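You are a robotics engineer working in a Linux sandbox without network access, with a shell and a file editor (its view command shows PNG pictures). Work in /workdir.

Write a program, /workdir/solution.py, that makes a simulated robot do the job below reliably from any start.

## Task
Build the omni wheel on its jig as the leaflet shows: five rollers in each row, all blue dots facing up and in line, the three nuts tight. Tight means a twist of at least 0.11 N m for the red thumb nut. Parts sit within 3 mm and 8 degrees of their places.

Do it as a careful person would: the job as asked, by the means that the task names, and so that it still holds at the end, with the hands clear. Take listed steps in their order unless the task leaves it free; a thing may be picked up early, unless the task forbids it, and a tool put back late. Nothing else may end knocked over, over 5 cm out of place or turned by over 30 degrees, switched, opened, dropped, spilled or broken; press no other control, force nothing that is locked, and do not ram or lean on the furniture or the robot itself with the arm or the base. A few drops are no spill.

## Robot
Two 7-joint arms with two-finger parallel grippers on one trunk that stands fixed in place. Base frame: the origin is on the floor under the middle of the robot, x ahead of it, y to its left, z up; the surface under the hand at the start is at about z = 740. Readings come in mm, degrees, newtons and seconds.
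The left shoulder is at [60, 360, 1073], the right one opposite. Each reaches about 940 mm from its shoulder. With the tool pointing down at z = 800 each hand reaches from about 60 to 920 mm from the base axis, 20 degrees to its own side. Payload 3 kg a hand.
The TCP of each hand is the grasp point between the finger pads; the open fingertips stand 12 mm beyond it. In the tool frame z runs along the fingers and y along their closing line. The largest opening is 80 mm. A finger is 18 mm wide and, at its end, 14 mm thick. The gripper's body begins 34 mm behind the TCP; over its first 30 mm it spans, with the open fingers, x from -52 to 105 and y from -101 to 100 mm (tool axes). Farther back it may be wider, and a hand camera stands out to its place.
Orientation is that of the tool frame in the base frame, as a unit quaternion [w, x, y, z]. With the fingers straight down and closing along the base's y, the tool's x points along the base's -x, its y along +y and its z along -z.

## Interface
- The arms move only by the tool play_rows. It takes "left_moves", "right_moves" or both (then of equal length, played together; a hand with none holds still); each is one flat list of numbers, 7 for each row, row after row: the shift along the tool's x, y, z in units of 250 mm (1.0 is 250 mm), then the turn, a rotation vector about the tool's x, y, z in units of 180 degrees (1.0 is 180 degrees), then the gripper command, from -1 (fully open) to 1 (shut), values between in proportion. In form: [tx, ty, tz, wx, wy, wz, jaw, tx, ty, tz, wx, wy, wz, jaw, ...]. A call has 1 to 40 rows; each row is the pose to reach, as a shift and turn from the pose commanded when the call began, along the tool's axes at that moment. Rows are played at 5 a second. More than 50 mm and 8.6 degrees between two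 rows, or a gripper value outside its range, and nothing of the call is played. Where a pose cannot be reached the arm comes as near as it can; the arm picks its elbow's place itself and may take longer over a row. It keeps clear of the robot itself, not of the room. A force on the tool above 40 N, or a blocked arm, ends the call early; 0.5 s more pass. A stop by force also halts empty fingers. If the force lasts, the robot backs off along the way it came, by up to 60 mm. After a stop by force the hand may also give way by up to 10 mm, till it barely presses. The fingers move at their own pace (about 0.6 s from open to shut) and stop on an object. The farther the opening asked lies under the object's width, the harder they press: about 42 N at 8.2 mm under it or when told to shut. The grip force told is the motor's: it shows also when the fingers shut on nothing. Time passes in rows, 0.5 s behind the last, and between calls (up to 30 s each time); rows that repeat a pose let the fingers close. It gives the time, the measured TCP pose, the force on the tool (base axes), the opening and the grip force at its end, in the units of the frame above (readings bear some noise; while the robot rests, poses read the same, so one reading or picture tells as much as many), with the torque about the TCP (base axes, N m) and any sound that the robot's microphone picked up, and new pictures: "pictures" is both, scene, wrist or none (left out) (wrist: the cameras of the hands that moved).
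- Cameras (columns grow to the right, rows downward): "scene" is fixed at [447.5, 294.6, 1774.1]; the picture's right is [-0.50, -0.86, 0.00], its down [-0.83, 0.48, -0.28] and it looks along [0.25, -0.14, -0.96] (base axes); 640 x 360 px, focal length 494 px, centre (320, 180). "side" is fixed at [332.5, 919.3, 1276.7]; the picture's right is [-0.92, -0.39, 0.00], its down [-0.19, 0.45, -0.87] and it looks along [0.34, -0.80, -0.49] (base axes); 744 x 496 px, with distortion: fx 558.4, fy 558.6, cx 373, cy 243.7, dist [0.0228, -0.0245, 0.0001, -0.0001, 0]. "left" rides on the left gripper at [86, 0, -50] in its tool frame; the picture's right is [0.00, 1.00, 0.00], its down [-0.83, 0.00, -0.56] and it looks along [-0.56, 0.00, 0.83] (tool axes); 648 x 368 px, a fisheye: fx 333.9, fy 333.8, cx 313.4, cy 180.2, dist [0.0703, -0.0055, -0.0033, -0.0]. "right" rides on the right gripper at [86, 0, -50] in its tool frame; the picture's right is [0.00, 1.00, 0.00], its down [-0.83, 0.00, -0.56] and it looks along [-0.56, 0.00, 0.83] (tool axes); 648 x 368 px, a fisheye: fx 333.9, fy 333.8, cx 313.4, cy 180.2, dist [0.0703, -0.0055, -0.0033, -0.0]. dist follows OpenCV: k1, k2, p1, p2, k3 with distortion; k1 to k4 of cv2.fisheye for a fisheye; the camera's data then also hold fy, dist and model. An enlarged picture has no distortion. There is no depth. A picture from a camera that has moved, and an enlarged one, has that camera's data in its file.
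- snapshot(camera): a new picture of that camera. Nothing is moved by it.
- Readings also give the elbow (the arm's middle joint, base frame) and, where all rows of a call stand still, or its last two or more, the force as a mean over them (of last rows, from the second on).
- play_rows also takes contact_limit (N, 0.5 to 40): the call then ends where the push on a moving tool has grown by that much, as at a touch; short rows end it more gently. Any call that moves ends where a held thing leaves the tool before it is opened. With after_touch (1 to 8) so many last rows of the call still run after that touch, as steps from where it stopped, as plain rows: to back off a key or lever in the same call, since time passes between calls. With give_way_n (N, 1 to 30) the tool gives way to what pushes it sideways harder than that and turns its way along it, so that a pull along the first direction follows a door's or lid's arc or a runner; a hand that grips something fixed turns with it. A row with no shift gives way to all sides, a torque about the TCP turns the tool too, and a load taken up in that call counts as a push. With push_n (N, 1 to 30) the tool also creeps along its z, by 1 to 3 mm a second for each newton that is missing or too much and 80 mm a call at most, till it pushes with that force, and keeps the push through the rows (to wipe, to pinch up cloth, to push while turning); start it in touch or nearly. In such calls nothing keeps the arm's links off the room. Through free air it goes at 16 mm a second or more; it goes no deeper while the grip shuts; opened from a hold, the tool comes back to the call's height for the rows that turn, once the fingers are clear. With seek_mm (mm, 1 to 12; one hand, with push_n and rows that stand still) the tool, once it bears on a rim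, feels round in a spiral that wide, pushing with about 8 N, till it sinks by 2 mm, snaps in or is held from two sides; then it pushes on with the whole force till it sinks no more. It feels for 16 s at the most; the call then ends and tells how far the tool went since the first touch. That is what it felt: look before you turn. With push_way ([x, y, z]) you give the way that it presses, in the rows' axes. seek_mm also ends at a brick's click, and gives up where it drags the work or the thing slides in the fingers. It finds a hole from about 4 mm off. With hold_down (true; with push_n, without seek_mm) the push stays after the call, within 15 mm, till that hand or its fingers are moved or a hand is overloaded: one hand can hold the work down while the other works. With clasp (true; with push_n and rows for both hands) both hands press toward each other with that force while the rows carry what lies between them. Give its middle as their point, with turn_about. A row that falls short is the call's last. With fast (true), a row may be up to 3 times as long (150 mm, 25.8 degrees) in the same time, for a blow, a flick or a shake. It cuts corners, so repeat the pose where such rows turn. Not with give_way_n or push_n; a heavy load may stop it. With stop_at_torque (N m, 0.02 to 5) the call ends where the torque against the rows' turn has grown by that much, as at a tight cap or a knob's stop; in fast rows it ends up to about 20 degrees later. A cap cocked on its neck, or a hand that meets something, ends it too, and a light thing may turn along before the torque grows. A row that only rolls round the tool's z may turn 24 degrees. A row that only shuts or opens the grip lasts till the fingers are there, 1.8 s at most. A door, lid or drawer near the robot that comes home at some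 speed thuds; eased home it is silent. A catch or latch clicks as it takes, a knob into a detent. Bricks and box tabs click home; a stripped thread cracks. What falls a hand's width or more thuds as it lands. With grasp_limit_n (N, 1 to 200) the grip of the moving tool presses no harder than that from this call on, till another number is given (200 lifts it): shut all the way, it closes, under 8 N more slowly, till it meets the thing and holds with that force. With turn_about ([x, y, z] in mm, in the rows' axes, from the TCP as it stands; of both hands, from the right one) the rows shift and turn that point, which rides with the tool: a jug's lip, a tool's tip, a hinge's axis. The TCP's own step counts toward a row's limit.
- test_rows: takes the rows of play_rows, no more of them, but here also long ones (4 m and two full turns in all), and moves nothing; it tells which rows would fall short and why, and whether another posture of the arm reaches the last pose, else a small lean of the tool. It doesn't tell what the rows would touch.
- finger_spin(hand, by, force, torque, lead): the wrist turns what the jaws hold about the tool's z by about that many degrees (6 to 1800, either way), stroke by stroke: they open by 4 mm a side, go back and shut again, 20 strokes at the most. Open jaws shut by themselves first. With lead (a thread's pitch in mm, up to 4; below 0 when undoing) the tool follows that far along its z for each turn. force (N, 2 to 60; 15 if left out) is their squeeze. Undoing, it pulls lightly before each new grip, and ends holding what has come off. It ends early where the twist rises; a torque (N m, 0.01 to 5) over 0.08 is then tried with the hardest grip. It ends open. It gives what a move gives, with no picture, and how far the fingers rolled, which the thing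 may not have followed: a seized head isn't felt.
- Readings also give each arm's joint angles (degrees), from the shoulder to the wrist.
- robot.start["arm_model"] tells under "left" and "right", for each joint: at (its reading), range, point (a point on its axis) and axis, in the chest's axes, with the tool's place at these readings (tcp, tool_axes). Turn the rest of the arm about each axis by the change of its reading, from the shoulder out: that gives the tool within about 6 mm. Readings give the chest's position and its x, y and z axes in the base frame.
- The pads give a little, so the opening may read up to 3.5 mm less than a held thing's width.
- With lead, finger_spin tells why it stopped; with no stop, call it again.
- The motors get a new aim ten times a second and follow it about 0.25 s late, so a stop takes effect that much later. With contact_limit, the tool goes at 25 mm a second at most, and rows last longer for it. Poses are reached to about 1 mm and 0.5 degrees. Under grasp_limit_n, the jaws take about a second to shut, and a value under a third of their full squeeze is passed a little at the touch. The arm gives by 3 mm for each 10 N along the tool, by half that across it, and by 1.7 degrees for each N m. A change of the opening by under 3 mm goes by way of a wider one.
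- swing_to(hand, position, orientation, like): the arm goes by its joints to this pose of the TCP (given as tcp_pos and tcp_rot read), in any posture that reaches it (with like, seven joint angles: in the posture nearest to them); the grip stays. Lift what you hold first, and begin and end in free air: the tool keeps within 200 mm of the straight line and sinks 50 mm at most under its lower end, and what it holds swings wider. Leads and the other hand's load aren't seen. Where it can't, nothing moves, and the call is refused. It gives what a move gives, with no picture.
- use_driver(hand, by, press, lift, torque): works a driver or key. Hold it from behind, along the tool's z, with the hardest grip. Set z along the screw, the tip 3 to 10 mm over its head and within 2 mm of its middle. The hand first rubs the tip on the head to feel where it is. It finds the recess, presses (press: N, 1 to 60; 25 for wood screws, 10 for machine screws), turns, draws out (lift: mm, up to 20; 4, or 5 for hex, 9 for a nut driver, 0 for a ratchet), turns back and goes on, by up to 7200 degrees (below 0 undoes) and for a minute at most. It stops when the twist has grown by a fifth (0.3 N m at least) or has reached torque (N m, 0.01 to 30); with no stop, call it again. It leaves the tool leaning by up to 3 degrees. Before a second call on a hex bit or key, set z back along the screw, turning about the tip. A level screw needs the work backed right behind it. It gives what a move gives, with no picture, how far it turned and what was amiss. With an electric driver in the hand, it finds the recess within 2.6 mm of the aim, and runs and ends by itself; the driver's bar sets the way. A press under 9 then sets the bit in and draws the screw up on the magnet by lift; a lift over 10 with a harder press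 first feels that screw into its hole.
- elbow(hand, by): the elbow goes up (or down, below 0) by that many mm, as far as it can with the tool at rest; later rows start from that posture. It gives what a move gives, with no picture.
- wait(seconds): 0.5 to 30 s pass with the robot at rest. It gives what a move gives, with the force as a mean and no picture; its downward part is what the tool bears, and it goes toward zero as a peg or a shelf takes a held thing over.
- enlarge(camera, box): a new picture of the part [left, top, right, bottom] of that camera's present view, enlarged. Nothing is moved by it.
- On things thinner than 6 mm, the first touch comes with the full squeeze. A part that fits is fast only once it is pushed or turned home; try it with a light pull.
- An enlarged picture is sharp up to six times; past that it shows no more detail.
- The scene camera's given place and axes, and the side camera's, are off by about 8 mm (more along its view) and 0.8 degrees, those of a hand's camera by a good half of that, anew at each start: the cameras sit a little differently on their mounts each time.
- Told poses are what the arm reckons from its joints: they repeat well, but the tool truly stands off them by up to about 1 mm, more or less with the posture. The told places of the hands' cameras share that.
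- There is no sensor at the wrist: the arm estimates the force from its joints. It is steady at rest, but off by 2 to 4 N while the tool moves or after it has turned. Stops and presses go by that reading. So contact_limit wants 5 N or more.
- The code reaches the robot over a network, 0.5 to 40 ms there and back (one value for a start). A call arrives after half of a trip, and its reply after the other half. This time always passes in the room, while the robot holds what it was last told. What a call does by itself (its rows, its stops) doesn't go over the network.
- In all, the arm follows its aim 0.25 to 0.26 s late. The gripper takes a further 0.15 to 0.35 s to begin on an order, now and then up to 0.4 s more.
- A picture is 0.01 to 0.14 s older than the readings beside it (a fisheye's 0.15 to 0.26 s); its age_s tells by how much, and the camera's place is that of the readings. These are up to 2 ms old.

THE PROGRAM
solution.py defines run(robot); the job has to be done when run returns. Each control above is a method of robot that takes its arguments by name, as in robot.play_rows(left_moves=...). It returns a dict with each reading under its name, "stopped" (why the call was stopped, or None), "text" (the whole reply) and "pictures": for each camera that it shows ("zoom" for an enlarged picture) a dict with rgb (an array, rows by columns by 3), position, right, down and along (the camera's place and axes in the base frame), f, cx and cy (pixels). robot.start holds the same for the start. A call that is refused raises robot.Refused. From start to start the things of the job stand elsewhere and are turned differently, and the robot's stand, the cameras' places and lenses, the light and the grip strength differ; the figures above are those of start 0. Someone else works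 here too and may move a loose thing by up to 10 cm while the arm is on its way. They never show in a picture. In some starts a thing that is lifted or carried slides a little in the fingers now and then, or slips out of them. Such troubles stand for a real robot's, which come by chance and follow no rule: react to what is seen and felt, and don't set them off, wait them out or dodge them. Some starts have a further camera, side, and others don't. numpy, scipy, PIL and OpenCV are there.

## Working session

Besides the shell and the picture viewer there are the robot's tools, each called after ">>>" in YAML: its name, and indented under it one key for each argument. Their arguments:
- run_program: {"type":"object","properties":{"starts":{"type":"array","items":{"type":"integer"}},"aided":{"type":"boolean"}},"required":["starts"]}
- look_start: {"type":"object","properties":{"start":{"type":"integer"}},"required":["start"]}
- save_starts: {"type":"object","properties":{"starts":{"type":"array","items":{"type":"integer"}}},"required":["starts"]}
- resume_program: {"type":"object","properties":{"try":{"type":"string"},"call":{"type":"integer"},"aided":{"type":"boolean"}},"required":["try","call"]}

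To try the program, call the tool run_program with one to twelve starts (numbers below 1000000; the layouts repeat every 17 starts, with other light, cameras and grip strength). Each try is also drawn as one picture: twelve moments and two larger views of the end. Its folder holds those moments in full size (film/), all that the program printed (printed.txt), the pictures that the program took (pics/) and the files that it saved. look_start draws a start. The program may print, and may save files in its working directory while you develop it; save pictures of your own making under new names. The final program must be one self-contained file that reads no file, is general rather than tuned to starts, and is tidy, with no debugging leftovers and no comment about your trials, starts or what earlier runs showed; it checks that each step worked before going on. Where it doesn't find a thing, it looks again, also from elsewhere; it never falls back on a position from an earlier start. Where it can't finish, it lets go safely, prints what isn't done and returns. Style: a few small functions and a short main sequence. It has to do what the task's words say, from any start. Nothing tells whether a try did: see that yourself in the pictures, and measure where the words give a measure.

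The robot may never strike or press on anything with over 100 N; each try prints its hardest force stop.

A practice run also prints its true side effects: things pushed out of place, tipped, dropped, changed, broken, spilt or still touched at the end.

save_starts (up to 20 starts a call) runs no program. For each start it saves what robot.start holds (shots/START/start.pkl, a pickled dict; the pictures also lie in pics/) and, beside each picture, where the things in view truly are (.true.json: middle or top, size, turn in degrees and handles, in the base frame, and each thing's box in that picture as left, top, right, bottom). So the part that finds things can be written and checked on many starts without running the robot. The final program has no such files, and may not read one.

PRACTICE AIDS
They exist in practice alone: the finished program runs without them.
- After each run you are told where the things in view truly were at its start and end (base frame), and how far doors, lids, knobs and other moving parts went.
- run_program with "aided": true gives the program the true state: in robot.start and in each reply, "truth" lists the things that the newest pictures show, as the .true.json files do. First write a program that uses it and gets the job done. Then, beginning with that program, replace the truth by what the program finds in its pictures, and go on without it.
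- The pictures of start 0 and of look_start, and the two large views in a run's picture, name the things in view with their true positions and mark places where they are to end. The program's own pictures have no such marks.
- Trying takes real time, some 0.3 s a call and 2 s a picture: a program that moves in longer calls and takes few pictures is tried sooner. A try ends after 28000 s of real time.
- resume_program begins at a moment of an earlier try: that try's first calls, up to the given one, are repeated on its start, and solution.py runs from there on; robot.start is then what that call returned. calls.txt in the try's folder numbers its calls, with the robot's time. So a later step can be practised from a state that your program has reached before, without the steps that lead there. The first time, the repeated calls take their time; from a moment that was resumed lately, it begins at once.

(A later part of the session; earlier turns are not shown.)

```bash
cd /workdir/dev && wc -l p*.py && cat p1_vision.py
```

```text
  474 p1_vision.py
  207 p2_hand.py
  198 p3_plan.py
  419 p4_task.py
 1298 total
"""Builds the omni wheel on its jig: rollers, middle plate, rollers, side plate, nuts.

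Lengths are in mm and angles in degrees; a pose is a 4 x 4 matrix in the base frame.
"""
from contextlib import suppress
from copy import copy
from dataclasses import dataclass
from itertools import product

import cv2
import numpy as np
from numpy.linalg import inv, norm
from scipy import ndimage
from scipy.optimize import least_squares
from scipy.spatial.transform import Rotation

# ---------------------------------------------------------------- the kit's measures

TABLE_Z = 740.0
BOARD = 170.0, 340.0, 8.0   # half depth, half width and thickness of the board round the jig
JIG = 30.1                  # the hub's top edges over the board
RIM = 60.35                 # radius of the hub and the plates
CORE = 30.1                 # from the wheel's axis to the back of a roller's pocket
POCKET = 17.65              # half the width of a pocket
AXLE = 51.0                 # from the wheel's axis to a roller's axle
AXLE_DEPTH = 2.4            # a seated axle lies this far under the plate's top face
STUD_CIRCLE = 21.0
STUD_HEIGHT = 39.4
PITCH = 0.8
STROKE = 165                # how far the wrist turns a nut with one grip
TIGHT = 0.11                # N m
LEVER = 0.006               # N m that a nut gets, for each newton of squeeze, when the fingers slide round it


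# ---------------------------------------------------------------- poses

def shift(x=0.0, y=0.0, z=0.0):
    pose = np.eye(4)
    pose[:3, 3] = x, y, z
    return pose


def turn(x=0.0, y=0.0, z=0.0):
    pose = np.eye(4)
    pose[:3, :3] = cv2.Rodrigues(np.radians([x, y, z]))[0]
    return pose


def down(yaw=0.0, pitch=0.0):
    """Fingers down; at yaw 0 the camera is on the robot's side, and pitch lifts it over the fingers."""
    return turn(z=yaw) @ turn(y=180 + pitch)


def from_numbers(numbers):
    return shift(*numbers[:3]) @ turn(*numbers[3:])


def to_numbers(pose):
    return np.r_[pose[:3, 3], Rotation.from_matrix(pose[:3, :3]).as_rotvec(degrees=True)]


def place(pose):
    return pose[:3, 3]


def apply(pose, points):
    return np.asarray(points) @ pose[:3, :3].T + pose[:3, 3]


def moved_to(pose, point):
    return shift(*(point - place(pose))) @ pose


def heading(vector):
    return np.degrees(np.arctan2(vector[1], vector[0]))


def angle_between(a, b):
    return np.degrees(np.arccos(np.clip(np.dot(a, b) / norm(a) / norm(b), -1, 1)))


def apart(a, b):
    """Distance between two poses, seen from above."""
    return norm(a[:2, 3] - b[:2, 3])


def close(a, b, distance, angle):
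    way = to_numbers(inv(a) @ b)
    return norm(way[:3]) < distance and norm(way[3:]) < angle


def between(start, end, step):
    """Poses along the straight way from start to end, without the first."""
    way = to_numbers(inv(start) @ end)
    count = int(max(norm(way[:3]) / step, norm(way[3:]) / 8.4)) + 1
    return [start @ from_numbers(way * (i + 1) / count) for i in range(count)]


# ---------------------------------------------------------------- the parts
# Edges are arrays of point pairs: a point on the edge and one just further along it.

def line(a, b, count):
    share = np.linspace(0, 1, count + 2)[1:-1, None, None] + [[0], [0.01]]
    return np.array(a) + share * np.subtract(b, a)


def arc(middle, radius, count, start=0.0, end=360.0):
    angle = np.radians(start + (end - start) * (np.arange(count)[:, None] + [0.5, 0.51]) / count)
    return middle + radius * np.stack([np.cos(angle), np.sin(angle), 0 * angle], -1)


def ring(middle, radius, count):
    return arc(middle, radius, count)[:, 0]


def lathe(profile):
    """Corners of the solid that (radius, height) pairs sweep round z."""
    return np.vstack([ring([0, 0, z], radius, 48) for radius, z in profile])


def polar(radius, angle):
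    return apply(turn(z=angle), [radius, 0, 0])


ORIGIN = np.zeros(3)
STUDS = [polar(STUD_CIRCLE, angle) for angle in (0, 120, 240)]
DOT = polar(21.55, 60)


@dataclass(eq=False)
class Grip:
    pose: np.ndarray            # of the tool, in the part's frame
    width: float
    drawback: float = 0.0       # a part can be fitted only from a grip without one
    pitch: float = 0.0          # of the tool, when it lays the part down


@dataclass(eq=False)
class Part:
    name: str
    hull: np.ndarray            # corners of its convex hull
    rests: list                 # for each side that it can lie on, its attitudes there
    slack: list                 # how freely it may shift along and turn round its axes, for a fit
    twins: list                 # turns that leave it looking the same
    grips: list
    edges: np.ndarray = None    # of a plate's top face; round parts are known by their silhouette
    first_pocket: float = 0.0
    thickness: float = 0.0


@dataclass(eq=False)
class Thing:
    part: Part
    pose: np.ndarray


def plate_edges(first_pocket, slots, holes):
    pocket = [line([CORE, -POCKET, 0], [CORE, POCKET, 0], 12), arc(ORIGIN, RIM, 14, 18, 54)]
    for side in (-1, 1):
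        wall, end, near, far = side * POCKET, side * 24.75, AXLE - 2.25, AXLE + 2.25
        pocket.append(line([CORE, wall, 0], [near if slots else 58, wall, 0], 8))
        if slots:
            pocket += [line([near, wall, 0], [near, end, 0], 3), line([far, wall, 0], [far, end, 0], 3),
                       line([near, end, 0], [far, end, 0], 2)]
    edges = [apply(turn(z=first_pocket + 72 * i), np.vstack(pocket)) for i in range(5)]
    return np.vstack(edges + [arc(middle, radius, int(8 + 2 * radius)) for middle, radius in holes + [(DOT, 4.42)]])


def plate(name, thickness, first_pocket, slots, holes):
    """A plate's frame is on its top face, with x through a stud. It is held in the corners of two pockets."""
    grips = [Grip(turn(z=first_pocket + 72 * i) @ shift(16.8, 0, max(3, 13.8 - thickness)) @ down(yaw), 56)
             for i, yaw in product(range(5), (0, 180))]
    return Part(name, lathe([(RIM, 0), (RIM, -thickness), (40, -thickness), (20, -thickness)]),
                [[turn(z=angle) for angle in range(0, 72, 4)]], [9, 9, 15, 5, 5, 5], [np.eye(4)], grips,
                plate_edges(first_pocket, slots, holes), first_pocket, thickness)


def roller():
    """A roller's axle is its y axis. It is held by its end faces, over the pins, or else across the barrel."""
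    barrel = lathe([(11.4 - s * s / 123, s) for s in np.linspace(-17, 17, 13)])
    twins = [turn(z=flip) @ turn(y=roll) for flip, roll in product((0, 180), range(-40, 41, 5))]
    across = [Grip(shift(y=aside) @ down(90, pitch) @ shift(z=-8.5 - abs(aside) / 9), 21.5, 1 + abs(aside) / 3, pitch)
              for pitch, aside in product(range(-30, 41, 5), (0, -9, 9))]
    return Part("roller", apply(turn(x=90), barrel), [[turn(z=angle) for angle in range(0, 180, 10)]],
                [8, 8, 8, 8, 0.01, 8], twins, [Grip(down() @ shift(z=-16.2), 33)] + across)


def nut():
    """A nut's axis is its z axis. Slanted grips reach under things, steep ones stand it up, others topple it."""
    def slant(pitch, aside=0):
        return shift(aside, 0, abs(pitch) / 6.2 - 4) @ down(0, pitch) @ shift(z=-12)

    rests = [[np.eye(4)], [turn(z=angle) @ turn(y=90) for angle in range(0, 180, 15)],
             [turn(z=angle) @ turn(y=lean) for angle, lean in product(range(0, 360, 20), (30, 60))]]
    twins = [turn(y=flip) @ turn(z=angle) for flip, angle in product((0, 180), range(0, 360, 15))]
    slanted = [Grip(slant(pitch, aside), 13, 1 + abs(aside), pitch)
               for pitch, aside in product(range(-30, 31, 10), (0, -3, 3, -6, 6))]
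    steep = [Grip(shift(z=aside) @ down(0, pitch) @ shift(z=-10.5), 13, drawback + abs(aside), np.clip(pitch, -30, 40))
             for (pitch, drawback), aside in product(((70, 1), (-60, 1), (90, 7)), (0, -3, 3))]
    toppling = [Grip(turn(y=180) @ slant(pitch), 13, 1, 10 - pitch) for pitch in (-30, 40)]
    by_faces = [Grip(turn(x=side) @ shift(z=-8.5), 10.5, 20) for side in (-90, 90)]
    return Part("nut", lathe([(6.65, -5.6), (7.4, -4.85), (7.4, 4.85), (6.65, 5.6)]), rests, [8, 8, 8, 0.7, 0.7, 0.01],
                twins, [Grip(down() @ shift(z=-8.5), 13), *steep, *slanted, *toppling, *by_faces])


BORES = [(ORIGIN, 11.9)] + [(stud, 2.75) for stud in STUDS]
HUB = plate("hub", 14.7, 0, True, [(polar(9, 90), 2.25), (polar(9, -90), 2.25)])
MIDDLE = plate("middle plate", 23.5, 36, True, BORES)
SIDE = plate("side plate", 9.0, 36, False, BORES)
PLATES = HUB, MIDDLE, SIDE
ROLLER, NUT = roller(), nut()


def size(part):
    return norm(part.hull, axis=1).max()


def corners(thing):
    return apply(thing.pose, thing.part.hull)


# ---------------------------------------------------------------- seeing

def camera_pose(picture):
    pose = shift(*picture["position"])
    pose[:3, :3] = Rotation.from_matrix(np.c_[picture["right"], picture["down"], picture["along"]]).as_matrix()
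    return pose


def project(lens, camera, points):
    """Pixels at which a camera with that pose sees the points."""
    local = apply(inv(camera), points)
    flat = local[..., :2] / np.maximum(local[..., 2:], 5.0)
    if lens.get("model") == "fisheye":
        radius = np.maximum(norm(flat, axis=-1, keepdims=True), 1e-9)
        angle = np.arctan(radius)
        flat = flat / radius * angle * np.polyval([*lens["dist"][::-1], 1], angle ** 2)
    return flat * [lens["f"], lens.get("fy", lens["f"])] + [lens["cx"] - 0.5, lens["cy"] - 0.5]


def sample(image, pixels):
    grid = np.clip(pixels, -9, 9999).astype(np.float32).reshape(len(pixels), -1, 2)
    return cv2.remap(image, grid, None, cv2.INTER_LINEAR).reshape(pixels.shape[:-1] + image.shape[2:])


class View:
    """A hand camera's picture, with the camera's pose."""

    def __init__(self, picture, camera):
        self.picture, self.camera = picture, camera
        self.rgb = cv2.GaussianBlur(picture["rgb"].astype(np.float32), (0, 0), 1.0)
        self.tone = 16 * np.sqrt(self.rgb)
        self.clear = np.pad(np.ones(np.subtract(self.rgb.shape[:2], 6), np.float32), 3)

    def project(self, points):
        return project(self.picture, self.camera, points)

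    def behind(self, bodies):
        """The same view, without what these convex bodies hide."""
        view = copy(self)
        view.clear = self.clear.copy()
        for points in bodies:
            cv2.fillConvexPoly(view.clear, cv2.convexHull(self.project(points).round().astype(np.int32)), 0)
        return view

    def sees(self, points):
        return sample(self.clear, self.project(points)) > 0.99

    def colours(self, points):
        return sample(self.rgb, self.project(points))

    def slant(self, points):
        """Tangent of the angle between the line of sight and the vertical."""
        ray = points - place(self.camera)
        return norm(ray[..., :2], axis=-1) / np.abs(ray[..., 2])

    def pixel_size(self, point):
        return norm(point - place(self.camera)) / self.picture["f"]

    def at_height(self, points, z):
        """Where the lines of sight through the points reach that height."""
        eye = place(self.camera)
        return eye + (points - eye) * (z - eye[2]) / (points[..., 2:] - eye[2])

    def middle(self, z):
        return self.at_height(apply(self.camera, [0, 0, 100]), z)


def level_grid(middle, half, step):
    offsets = np.arange(-round(half / step), round(half / step) + 1) * step
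    return middle + np.stack(np.meshgrid(offsets, offsets, [0.0], indexing="ij"), -1)[:, :, 0]


def outline(view, part, pose):
    """The part's edges as they show in this view, in the part's frame."""
    if part in PLATES:
        return part.edges
    pixels = view.project(apply(pose, part.hull))
    order = cv2.convexHull(pixels.astype(np.float32), returnPoints=False)[:, 0]
    order = np.r_[order, order[0]]
    way = np.r_[0, np.cumsum(norm(np.diff(pixels[order], axis=0), axis=1))]
    stops = (np.arange(80)[:, None] + [0.0, 0.05]) * way[-1] / 80
    return np.stack([np.interp(stops, way, column) for column in part.hull[order].T], -1)


def find_edges(view, edges, reach):
    """For each edge: the nearest real edge within reach pixels, its normal, and its sharpness from 0 to 1."""
    pixels, further = np.moveaxis(view.project(edges), 1, 0)
    along = (further - pixels) / (norm(further - pixels, axis=1, keepdims=True) + 1e-12)
    normal = along[:, ::-1] * [-1, 1]
    steps = np.arange(-reach - 1, reach + 1.01, 0.5)
    across = pixels[:, None] + steps[:, None] * normal[:, None]
    profile = sum(sample(view.tone, across + k * along[:, None]) for k in (-1.5, 0, 1.5)) / 3
    slope = 2 * norm(np.gradient(profile, axis=1), axis=2)
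    before, here, after = slope[:, :-2], slope[:, 1:-1], slope[:, 2:]
    peaks = (here > before) & (here >= after) & (here > 2.0) & (sample(view.clear, across)[:, 1:-1] > 0.99)
    sharpness = peaks * np.minimum(here / 12, 1)
    best = np.arange(len(edges)), (sharpness * np.exp(-(steps[1:-1] / reach) ** 2)).argmax(1)
    bend = np.minimum(before[best] - 2 * here[best] + after[best], -1e-6)
    offset = steps[1:-1][best[1]] + np.clip(0.25 * (before[best] - after[best]) / bend, -0.5, 0.5)
    return pixels + offset[:, None] * normal, normal, sharpness[best] * view.sees(edges[:, 0])


def misfit(view, edges, found):
    pixels, normal, sharpness = found
    return ((view.project(edges[:, 0]) - pixels) * normal).sum(1) * (sharpness > 0)


def agreement(view, edges, roughness=0.25):
    """The share of the edges in sight that lie on an edge of the picture."""
    tolerance = max(0.9, roughness / view.pixel_size(edges.mean((0, 1))))
    found = find_edges(view, edges, 3 * tolerance)
    hits = (np.abs(misfit(view, edges, found)) < tolerance) * np.sqrt(found[2])
    return hits.sum() / max(view.sees(edges[:, 0]).sum(), 0.25 * len(edges))


def soften(errors, scale):
    """Residuals whose squares give the Cauchy loss, so that stray edges count little."""
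    return np.sign(errors) * np.sqrt(np.log1p((errors / scale) ** 2))


def fit(view, part, pose, slack, reaches=(3.0, 2.0, 1.2, 0.7, 0.5)):
    """Moves the pose, within about slack along and round its own axes, till its outline fits the view."""
    change = np.zeros(6)
    for reach in reaches:
        now = pose @ from_numbers(change)
        edges, pixels = outline(view, part, now), max(2.0, reach / view.pixel_size(place(now)))
        found = find_edges(view, apply(now, edges), pixels)

        def residuals(numbers):
            errors = misfit(view, apply(pose @ from_numbers(numbers), edges), found)
            return np.r_[found[2] * soften(errors, pixels / 4), numbers / slack]

        change = least_squares(residuals, change, max_nfev=12).x
    return pose @ from_numbers(change)


def edge_directions(view, grid):
    """Edges on a level grid as complex numbers of twice their angle, at most 1 long."""
    tone = sample(view.tone, view.project(grid))
    slope = np.gradient(tone, axis=0) + 1j * np.gradient(tone, axis=1)
    field = -(slope ** 2).sum(2) / ((np.abs(slope) ** 2).sum(2) + 16)
    return ndimage.gaussian_filter(field * ndimage.binary_erosion(view.sees(grid), iterations=2), 1.0)


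def search(view, part, attitudes, middle, radius, count=1):
    """Slides the part level by up to radius round middle; gives the best matches, each at a place of its own."""
    step = max(size(part) / 50, radius / 110, view.pixel_size(middle))
    pad = round(2 * size(part) / step)
    grid = level_grid(middle, radius + pad * step, step)
    field, scores = edge_directions(view, grid), []
    span = len(field) - 2 * pad
    for attitude in attitudes:
        pose = moved_to(attitude, middle)
        flat = (view.at_height(apply(pose, outline(view, part, pose)), middle[2]) - middle)[..., :2] / step
        weights = np.exp(-2j * np.angle((flat[:, 1] - flat[:, 0]) @ [1, 1j])).astype(np.complex64)
        cells = np.clip(flat[:, 0].round().astype(int) + pad, 0, 2 * pad)
        scores.append(sum(weight * field[i:i + span, j:j + span] for (i, j), weight in zip(cells, weights)).real)
    best, which = np.max(scores, 0), np.argmax(scores, 0)
    peaks = np.argwhere(best == ndimage.maximum_filter(best, pad))
    peaks = peaks[np.argsort(-best[tuple(peaks.T)])[:count]]
    return [moved_to(attitudes[which[i, j]], grid[i + pad, j + pad]) for i, j in peaks]


def hues(rgb):
    """Red against green and blue against green, as logarithms."""
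    level = np.log(rgb + 6.0)
    return level[..., 0] - level[..., 1], level[..., 2] - level[..., 1]


def is_red(rgb):
    red, blue = hues(rgb)
    return (red > 0.3) & (red + blue > 0.33) & (red + 3 * blue > 0)


def is_orange(rgb):
    red, blue = hues(rgb)
    return (red > 0.33) & (blue < -0.22)


def is_black(rgb):
    red, blue = hues(rgb)
    return (np.abs(red) < 0.22) & (np.abs(blue - red) < 0.36) & (rgb.max(-1) < 125)


def likeness(view, part, pose):
    """How well, from 0 to 1, outline and colour show that part there."""
    edges = outline(view, part, pose)
    merit = agreement(view, apply(pose, edges), 0.4 if part is NUT else 0.25)
    if part in PLATES:
        return merit
    right = (is_red if part is NUT else is_black)(view.colours(apply(pose, 0.7 * edges[:, 0])))
    return merit * min(1.0, right.mean() / 0.7)


def dot_contrast(view, pose):
    """How much bluer a plate is at its dot than beside it."""
    inner, outer = (apply(pose, ring(DOT, radius, 16)) for radius in (2.2, 7.0))
    if view.sees(inner).mean() < 0.5:
        return 0.0
    blueness = [-np.median(np.subtract(*hues(view.colours(points)))) for points in (inner, outer)]
    return blueness[0] - blueness[1]


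def identify_plate(view, found):
    """Tells which plate has the outline that was found, and turns it by its blue dot."""
    orange = is_orange(view.colours(apply(found.pose, ring(ORIGIN, 27, 32)))).mean() > 0.5
    part = MIDDLE if orange else SIDE if agreement(view, apply(found.pose, arc(*BORES[0], 32))) > 0.55 else HUB
    turns = [found.pose @ turn(z=found.part.first_pocket - part.first_pocket + 72 * i) for i in range(5)]
    pose = max(turns, key=lambda turned: dot_contrast(view, turned))
    return Thing(part, pose) if dot_contrast(view, pose) > 0.1 else None


def shadow(pose):
    """Corners of the dark patch under a roller, where its own edge can't be told."""
    points = apply(pose, 0.85 * ROLLER.hull)
    points[:, 2] = apply(pose, ROLLER.hull)[:, 2].min()
    return points


def recognise(view, part, near, radius):
    """The thing of that shape lying within radius of a point, if there is one; likelier poses are preferred."""
    best, best_pose = 0.0, None
    for attitudes, rise in product(part.rests, (0, 0.04, -0.04, 0.08)):
        pose, = search(view, part, attitudes, near + rise * (place(view.camera) - near), radius)
        lit = view.behind([shadow(pose)] if part is ROLLER else [])
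        pose = fit(lit, part, pose, part.slack, np.geomspace(1 + size(part) / 12, 0.5, 5))
        merit = likeness(lit, part, pose)
        if merit > best + 0.04:
            best, best_pose = merit, pose
        if best > 0.88:
            break
    if best < (0.6 if part in PLATES else 0.72):
        return None
    return identify_plate(view, Thing(part, best_pose)) if part in PLATES else Thing(part, best_pose)


def candidates(view, part, floor):
    """Places in a wide view where such a part seems to lie on a floor of that height."""
    if part in PLATES:
        poses = [fit(view, part, pose, part.slack, (6, 4, 2)) for rise in (30, 8)
                 for pose in search(view, part, part.rests[0], view.middle(floor + rise), 220, 3)]
        return [place(pose) for pose in poses
                if likeness(view, part, pose) > 0.45 and view.sees(apply(pose, part.edges[:, 0])).mean() > 0.6]
    grid = level_grid(view.middle(floor + 7), 330, 1.5)
    rgb, seen = view.colours(grid), view.sees(grid) & (view.slant(grid) < 1.2)
    if part is NUT:
        mask, width = is_red(rgb), 9
    else:
        light = rgb.max(-1)
        mask, width = (light < 0.68 * ndimage.grey_closing(light, 31)) & is_black(rgb), 13
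    share = ndimage.gaussian_filter(1.0 * (mask & seen), width / 3)
    whole = ndimage.minimum_filter(seen, 2 * width)
    return list(grid[(share == ndimage.maximum_filter(share, 2 * width)) & (share > 0.3) & whole])
```

```bash
cd /workdir/dev && cat p2_hand.py p3_plan.py
```

```text
# ---------------------------------------------------------------- the hands

REACH = 715                 # from the shoulder to the wrist


class Setback(Exception):
    """A step that didn't work."""


def finger_hulls(opening):
    """Corners of both pads and both shanks, in the tool's frame."""
    pad = np.array(list(product((-9.5, 9.5), (-0.5, 15), (-5.6, 11.8))))
    shank = np.array([(x, y, z) for x in (-10.5, 10.5) for y, z in ((8, -5), (17, -5), (16, -24), (27, -24))])
    return [(piece + [0, opening / 2, 0]) * [1, side, 1] for piece in (pad, shank) for side in (-1, 1)]


FINGER = np.array([(x, y, z) for z, thickness in ((12, 14), (8, 15), (3, 16), (-4, 17), (-14, 22), (-24, 27))
                   for x, y in product(np.linspace(-9.5, 9.5, 5), np.linspace(0, thickness, 4))])
BODY = np.array([*product(range(-22, 23, 11), range(-104, 105, 8), [-33]),
                 *product((-30, 30), (-104, 104), [-105]),
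                 *((x, y, z) for y in (-18, -6, 6, 18) for x, z in (
                     (-55, -85), (-55, -43), (-44, -43), (-33, -43), (50, -72), (65, -58), (86, -45), (108, -66)))])


def gripper_points(opening):
    """Points all over the fingers and the underside of the gripper and its camera, in the tool's frame."""
    finger = FINGER + [0, opening / 2, 0]
    return np.vstack([finger, finger * [1, -1, 1], BODY])


class Hand:
    """One arm with its gripper and its camera."""

    def __init__(self, robot, name):
        self.robot, self.name, self.reading = robot, name, robot.start
        self.side = 1 if name == "left" else -1
        self.shoulder = np.add(robot.start["chest position"], robot.start["arm_model"][name]["point"][0])
        self.home = moved_to(down(), self.shoulder + [290, 60 * self.side, -60])
        self.offset = np.eye(4)     # from the arm's own reckoning to the frame that both arms share
        self.mount = np.eye(4)      # how the camera sits off its told pose
        self.lens = robot.start["pictures"][name]
        self.eye = inv(self.pose()) @ camera_pose(self.lens)
        self.aim, self.opening = self.pose(), self.width()
        self.grip = None
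        self.load = None            # the held thing, with its pose in the tool's frame

    def pose(self):
        pose = shift(*self.reading[f"{self.name}_tcp_pos"])
        pose[:3, :3] = Rotation.from_quat(np.roll(self.reading[f"{self.name}_tcp_rot"], -1)).as_matrix()
        return self.offset @ pose

    def width(self):
        return float(np.clip(self.reading[f"{self.name}_gripper_width"], 0, 80))

    def squeeze(self):
        return self.reading[f"{self.name}_gripper_force"]

    def holds(self):
        return self.load is not None and abs(self.width() - self.grip.width) < 3

    def bearing(self, point):
        return heading(point - self.shoulder)

    def twist(self, pose):
        """How far the wrist is rolled from where the camera faces away from the shoulder."""
        lowest = -45 * self.side - 180
        return (heading(pose[:3, 1]) - 90 - self.bearing(place(pose)) - lowest) % 360 + lowest

    def posture(self, pose):
        """Distance from the shoulder to the wrist, and the angle between the forearm and the tool."""
        x, y, z = (self.shoulder - place(pose)) @ pose[:3, :3]
        across, along = np.hypot(x, y) - 88, -z - 207
        stretch = np.hypot(across, along)
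        forearm = np.arccos(min(1, (stretch ** 2 + 393 ** 2 - 327 ** 2) / (2 * 393 * stretch)))
        return stretch, np.degrees(np.arctan2(across, along) - forearm) - 12

    def effort(self, pose):
        """How awkward a pose is for this arm; infinite where it can't take it."""
        lean, twist = angle_between(pose[:3, 2], [0, 0, -1]), self.side * self.twist(pose)
        stretch, bend = self.posture(pose)
        across = -self.side * pose[1, 3]
        if lean > 42 or stretch > REACH or bend < -18 or across > 230 or not -190 < twist < 100:
            return np.inf
        return lean / 8 + abs(twist) / 100 + stretch / 200 + max(0, stretch - 690, 10 - bend, (across - 120) / 3) / 10

    def within_reach(self, pose, limit=700):
        """The pose, drawn toward the shoulder as far as it needs to be."""
        excess = max(0, self.posture(pose)[0] - limit)
        return shift(*polar(-excess, self.bearing(place(pose)))) @ pose

    def viewpoint(self, point, distance, twist=0, pitch=15):
        """A pose from which the camera looks at the point."""
        attitude = down(self.bearing(point) + twist, pitch)
        return self.within_reach(shift(*point) @ attitude @ shift(*-apply(self.eye, [0, 0, distance])))

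    def call(self, control, **arguments):
        try:
            return getattr(self.robot, control)(**arguments)
        except self.robot.Refused as refusal:
            raise Setback(f"{control} was refused: {refusal}") from refusal

    def play(self, poses, **options):
        """Moves through the poses, and tells whether the hand got to the last."""
        for first in range(0, len(poses), 40):
            batch = poses[first:first + 40]
            rows = [[*to_numbers(inv(self.aim) @ pose) / np.repeat([250, 180], 3), 1 - self.opening / 40]
                    for pose in batch]
            self.reading = self.call("play_rows", **{f"{self.name}_moves": np.ravel(rows).tolist()}, **options)
            self.aim = batch[-1]
            if self.reading["stopped"] or "out of reach" in self.reading["text"]:
                reached = moved_to(self.aim, place(self.pose()))
                self.aim = reached if close(reached, self.pose(), 1, 1) else self.pose()
                return False
        return True

    def swing(self, pose):
        """Rises, and goes to a high pose by the joints, which also brings the arm back into its usual posture."""
        if self.aim[2, 3] < TABLE_Z + 180:
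            self.move(self.within_reach(shift(z=TABLE_Z + 185 - self.aim[2, 3]) @ self.aim, REACH), 45)
        own = inv(self.offset) @ pose
        usual = [-self.side * self.bearing(place(pose)), 20, 0, 110, 0, 50, self.side * self.twist(pose)]
        self.reading = self.call("swing_to", hand=self.name, position=place(own).tolist(), like=np.array(usual).tolist(),
                                 orientation=np.roll(Rotation.from_matrix(own[:3, :3]).as_quat(), 1).tolist())
        self.aim = pose

    def move(self, pose, step=30.0, **options):
        return self.play(between(self.aim, pose, step) + [pose], **options)

    def approach(self, pose, limit=9):
        """Moves to the pose, the last bit slowly, unless a touch stops the hand before."""
        way = between(self.aim, pose, 1.2)
        return self.play(way[-5::-4][::-1] + way[-4:] + [pose], contact_limit=limit)

    def set_fingers(self, opening, **options):
        self.opening = opening
        self.play([self.aim] * 3, **options)

    def settle(self, pose, tolerance):
        """Brings the measured pose, and not just the commanded one, to that pose."""
        for _ in range(5):
            if close(self.pose(), pose, tolerance, 2 * tolerance):
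                break
            self.move(self.aim @ from_numbers(0.7 * to_numbers(inv(self.pose()) @ pose)))

    def roll(self, opening, advance, angle, **options):
        """Sets the fingers, advances a little and rolls the wrist."""
        self.opening = opening
        turns = [turn(z=part) for part in np.linspace(0, angle, int(abs(angle) / (23.9 if opening else 16)) + 2)]
        self.play([self.aim] + [self.aim @ shift(z=advance) @ turned for turned in turns], **options)

    def view(self, picture):
        view = View(picture, self.offset @ camera_pose(picture) @ self.mount)
        return view.behind(apply(self.pose(), hull) for hull in finger_hulls(self.width()))

    def look_round(self):
        return self.view(self.call("snapshot", camera=self.name)["pictures"][self.name])

    def look_at(self, point, radius):
        """An enlarged picture of what lies within radius of a point."""
        camera = self.pose() @ self.eye @ self.mount
        pixels = project(self.lens, camera, apply(moved_to(camera, point), ring(ORIGIN, radius, 12)))
        limit = np.array(self.lens["rgb"].shape[1::-1])
        low = np.clip(pixels.min(0), 0, limit - 60)
        box = np.r_[low, np.clip(pixels.max(0), low + 60, limit)].astype(int).tolist()
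        return self.view(self.call("enlarge", camera=self.name, box=box)["pictures"]["zoom"])


def find_hub(hands):
    """The hub's rough pose, and the hand that now stands over it."""
    for (x, y), hand in product(((690, 20), (690, 280), (500, 100), (500, 350)), hands):
        point = np.array([x, y * hand.side, TABLE_Z])
        hand.swing(hand.viewpoint(point, 340, -hand.bearing(point)))
        for near in candidates(hand.look_round(), SIDE, TABLE_Z):
            thing = recognise(hand.look_at(near, 85), SIDE, near, 12)
            if thing and thing.part is HUB:
                return hand, thing.pose
        hand.swing(hand.home)
    raise Setback("the hub isn't to be seen")


def calibrate(hand, hub):
    """Learns from the hub, seen from many sides, how the camera sits; gives the hub's pose as this arm has it."""
    hub = shift(*hub[:2, 3], TABLE_Z + BOARD[2] + JIG) @ turn(z=heading(hub[:3, 0]))
    sights = []
    for twist, pitch, aside in ((-95, 25, 0), (-70, -10, -70), (0, 0, -80), (0, 0, 80), (70, -10, 70), (95, 25, 0)):
        pose = hand.viewpoint(place(hub), 220, -hand.side * twist, pitch) @ shift(y=-hand.side * aside)
        hand.play(between(hand.aim, pose, 45) + [pose] * 4)
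        view = hand.look_at(place(hub), 90)
        thing = recognise(view, HUB, place(hub), 25)
        if thing and close(thing.pose, hub, 30, 10):
            sights.append((view, view.camera, find_edges(view, apply(thing.pose, HUB.edges), 3)))
    if len(sights) < 4:
        raise Setback("the hub isn't seen well enough")

    def residuals(numbers):
        errors = [30 * numbers[9:11]]
        for view, told, found in sights:
            view.camera = told @ from_numbers(numbers[:6])
            errors.append(misfit(view, apply(hub @ from_numbers(numbers[6:]), HUB.edges), found))
        return np.concatenate(errors)

    numbers = least_squares(residuals, np.zeros(12), loss="soft_l1").x
    too_high = inv(hand.eye) @ shift(z=numbers[8]) @ hand.eye     # the joints tell heights better than the views
    hand.mount = too_high @ from_numbers(numbers[:6])
    return hub @ shift(*numbers[6:8]) @ turn(z=numbers[11])


# ---------------------------------------------------------------- planning

@dataclass(eq=False)
class Seat:
    part: Part
    pose: np.ndarray            # in the hub's frame
    entry: float                # the part is lined up this far over its seat
    release: float              # and lowered to this height;
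    inside: float               # under this height it has gone in
    slack: bool = False         # of a nut that is still to be tightened
    filled: bool = False
    height: float = 0.0         # of the part over its seat, when last seen


def wheel_steps():
    """The leaflet's steps, each with the seats that it fills."""
    def row(z, first):
        return [Seat(ROLLER, turn(z=first + 72 * i) @ shift(AXLE, 0, z - AXLE_DEPTH), 15, 0, 3) for i in range(5)]

    top = MIDDLE.thickness + SIDE.thickness
    return {"lower rollers": row(0, HUB.first_pocket),
            "middle plate": [Seat(MIDDLE, shift(z=MIDDLE.thickness), STUD_HEIGHT + 3, 0.3, 10)],
            "upper rollers": row(MIDDLE.thickness, MIDDLE.first_pocket),
            "side plate": [Seat(SIDE, shift(z=top), STUD_HEIGHT - MIDDLE.thickness + 3, 6.8, 10)],
            "nuts": [Seat(NUT, shift(*stud[:2], top + 5.6) @ turn(z=heading(stud)), 10, 1.2, 6, slack=True)
                     for stud in STUDS]}


def cylinder(points, radius, bottom, top):
    """Distance of the points from an upright cylinder; below 0 inside it."""
    return np.max([norm(points[:, :2], axis=1) - radius, bottom - points[:, 2], points[:, 2] - top], 0)


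def distance(thing, points):
    part, local = thing.part, apply(inv(thing.pose), points)
    if part is ROLLER:
        return np.minimum(cylinder(local[:, [0, 2, 1]], 11.2, -17, 17), cylinder(local[:, [0, 2, 1]], 2, -24, 24))
    if part is NUT:
        return cylinder(local, 7.4, -5.6, 5.6)
    radius, angle = norm(local[:, :2], axis=1), np.radians((heading(local.T) - part.first_pocket + 36) % 72 - 36)
    depth = part.thickness / 2 if part is MIDDLE else np.inf
    in_pocket = np.min([radius * np.cos(angle) - CORE, POCKET - radius * np.abs(np.sin(angle)), local[:, 2] + depth], 0)
    return np.maximum(cylinder(local, RIM, -part.thickness, 0), in_pocket)


class Bench:
    """The hands, and what is known of the things on the table."""

    def __init__(self, hands, hub, seats):
        self.hands, self.seats = hands, seats
        self.hub = hub
        self.board = shift(*hub[:2, 3], TABLE_Z) @ turn(z=(heading(hub[:3, 0]) + 90) % 180 - 90)
        self.posts = [(place(hub), 41, -HUB.thickness)] + [(apply(hub, stud), 7, STUD_HEIGHT) for stud in STUDS]
        self.loose = []
        self.failed = []            # tool poses at which something was in the way

    def wheel(self):
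        return [Thing(HUB, self.hub)] + [Thing(seat.part, self.hub @ seat.pose) for seat in self.seats if seat.filled]

    def missing(self, part):
        """How many such parts are still needed and not found."""
        needed = sum(seat.part is part and not seat.filled for seat in self.seats)
        return max(0, needed - sum(thing.part is part for thing in self.loose))

    def over_floor(self, points, margin=0):
        """Least distance of the points from the table and the board, with a margin round its edge."""
        x, y, z = apply(inv(self.board), points).T
        outside = np.maximum(abs(x) - BOARD[0], abs(y) - BOARD[1]) - margin
        return np.minimum(z, np.maximum(outside, z - BOARD[2])).min()

    def room(self, points, but=None):
        """Least distance of the points from the things, the posts and the leaflet that leans behind the board."""
        x, y, z = apply(inv(self.board), points).T
        gaps = [np.maximum(0.84 * (BOARD[0] + 10 - x) + 0.54 * z, abs(y) - 260)]
        gaps += [cylinder(points - point, radius, -np.inf, top) for point, radius, top in self.posts]
        low, high = points.min(0), points.max(0)
        gaps += [distance(thing, points) for thing in self.loose + self.wheel() if thing is not but
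                 and norm(place(thing.pose) - np.clip(place(thing.pose), low, high)) < size(thing.part) + 60]
        return np.min(gaps)

    def risk(self, tool, opening, thing=None):
        """A cost for coming close to other things on the last stretch to that pose."""
        points = np.vstack([apply(tool @ shift(z=-back), gripper_points(opening)) for back in (0, 3, 6, 12, 25)])
        gap = self.room(points, thing)
        if gap < 0.5 or self.over_floor(points, 3) < 0.2:
            return np.inf
        return max(0, 24 / gap - 3) + 12 * sum(close(tool, pose, 10, 20) for pose in self.failed)

    def hidden(self, thing, camera):
        return self.room(np.linspace(place(thing.pose), place(camera), 40), thing) < 4


def cheapest(options, surcharge):
    """The (cost, ...) option that costs least with its surcharge, which is worked out only where it matters."""
    least, best = np.inf, None
    for cost, *option in sorted(options, key=lambda option: option[0]):
        if cost >= least:
            break
        cost += surcharge(*option)
        if cost < least:
            least, best = cost, option
    return best


def turning(hand, pose):
    return abs(hand.twist(pose) - hand.twist(hand.aim)) / 100


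def is_at(hand, pose):
    return apart(hand.aim, pose) < 12 and close(hand.aim, pose, 12, 16)


def ways_to_fit(bench, hand, grip, seats):
    """(cost, seat, twin) for each way in which this hand can fit a part from that grip, fingers straight down."""
    ways = []
    for seat in [] if grip.drawback else seats:
        tools = [(twin, bench.hub @ seat.pose @ twin @ grip.pose) for twin in seat.part.twins if twin[2, 2] > 0.999]
        shared = all(other.posture(tools[0][1])[0] < 700 for other in bench.hands)
        ways += [(hand.effort(tool) + 4 * shared, seat, twin) for twin, tool in tools]
    return [way for way in ways if way[0] < np.inf]


def way_to_pick(bench, thing, seats):
    """The best hand, grip and tool pose for a thing; best of all is one that leads straight to a seat."""
    options = []
    for hand, grip in product(bench.hands, thing.part.grips):
        onward = min([way[0] for way in ways_to_fit(bench, hand, grip, seats)], default=30 + grip.drawback)
        for twin in thing.part.twins:
            tool = thing.pose @ twin @ grip.pose
            if tool[2, 2] < -0.7:
                over = tool @ shift(z=-55)
                cost = max(hand.effort(tool), hand.effort(over)) + turning(hand, tool) - 3 * is_at(hand, over)
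                options.append((onward + cost + 100 * (twin[2, 2] < 0), hand, grip, tool))
    return cheapest(options, lambda hand, grip, tool: bench.risk(tool, grip.width + 11, thing)
                    + 15 * bench.hidden(thing, tool @ shift(z=-55) @ hand.eye))


def way_to_put_down(bench, hand):
    """A tool pose that lays the held thing on the bare table before the board, with room round it for both hands."""
    part, grip = hand.load.part, hand.grip.pose
    points = np.vstack([apply(inv(grip), part.hull), gripper_points(hand.grip.width)])
    options = []
    for x, y, twist in product((40, 70, 100, 130), range(-175, 176, 25), range(-90, 91, 45)):
        spot = np.array([bench.board[0, 3] - BOARD[0] - size(part) - x, y, TABLE_Z])
        tool = moved_to(down(hand.bearing(spot) + twist, hand.grip.pitch) @ inv(grip), spot) @ grip
        tool = shift(z=TABLE_Z + 0.6 - apply(tool, points)[:, 2].min()) @ tool
        later = max(other.effort(shift(*spot) @ down(other.bearing(spot))) for other in bench.hands)
        options.append((hand.effort(tool) + turning(hand, tool) + later + x / 50, tool))

    def crowding(tool):
        gap = bench.room(apply(tool @ inv(grip), part.hull))
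        return bench.risk(tool, hand.grip.width + 11) + (max(0, 50 - gap) / 3 if gap > 8 else np.inf)

    return cheapest(options, crowding)


def route(bench, hand, goal, step):
    """Poses from the hand to the goal: low, clear of everything, and with a small load round the wheel."""
    start, load = hand.aim, hand.load
    track = np.linspace(place(start), place(goal), 400) - place(bench.hub)
    if load and load.part not in PLATES and apart(start, goal) > 25:
        track[1:-1, :2] *= np.maximum(1, 85 / norm(track[1:-1, :2], axis=1, keepdims=True))
    way = np.r_[0, np.cumsum(norm(np.diff(track, axis=0), axis=1))]
    twists = [hand.twist(pose) for pose in (start, goal)]
    leans = [to_numbers(inv(down(heading(pose[:3, 1]) - 90)) @ pose)[3:] for pose in (start, goal)]
    swing = twists[1] - twists[0] + hand.bearing(place(goal)) - hand.bearing(place(start))
    count = 2 + int(max(1.1 * way[-1] / step, np.hypot(swing, norm(leans[1] - leans[0])) / 7.5))
    points = np.vstack([gripper_points(max(hand.opening, hand.width()))] + ([corners(load)[::3]] if load else []))
    poses, heights = [], []
    for share in np.linspace(0, 1, count):
        point = place(bench.hub) + [np.interp(share * way[-1], way, column) for column in track.T]
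        lean = leans[0] + share * (leans[1] - leans[0])
        pose = hand.within_reach(shift(*point) @ down(heading(start[:3, 1]) - 90 + share * swing) @ turn(*lean), REACH)
        poses.append(pose)
        while bench.room(apply(pose, points)) < 11 or bench.over_floor(apply(pose, points)) < 32:
            pose = shift(z=4) @ pose
        heights.append(pose[2, 3])
    heights = ndimage.maximum_filter1d(heights, 3)
    stops = [start] + [shift(z=z - pose[2, 3]) @ pose for pose, z in zip(poses, heights)] + [goal]
    return [pose for a, b in zip(stops, stops[1:]) for pose in between(a, b, step)] + [goal] * 2


def travel(bench, hand, goal):
    """Takes a hand to the goal, with the other one out of its way."""
    for other in bench.hands:
        if other is not hand and not close(other.aim, other.home, 20, 10):
            other.swing(other.home)
    step = 28 if hand.load else 48
    if hand.play(route(bench, hand, goal, step)):
        return
    if not hand.reading["stopped"]:
        hand.swing(hand.home)
        if hand.play(route(bench, hand, goal, step)):
            return
    bench.failed.append(goal @ shift(z=55))
    raise Setback(f"the {hand.name} hand didn't arrive: {hand.reading['stopped'] or 'out of reach'}")
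```

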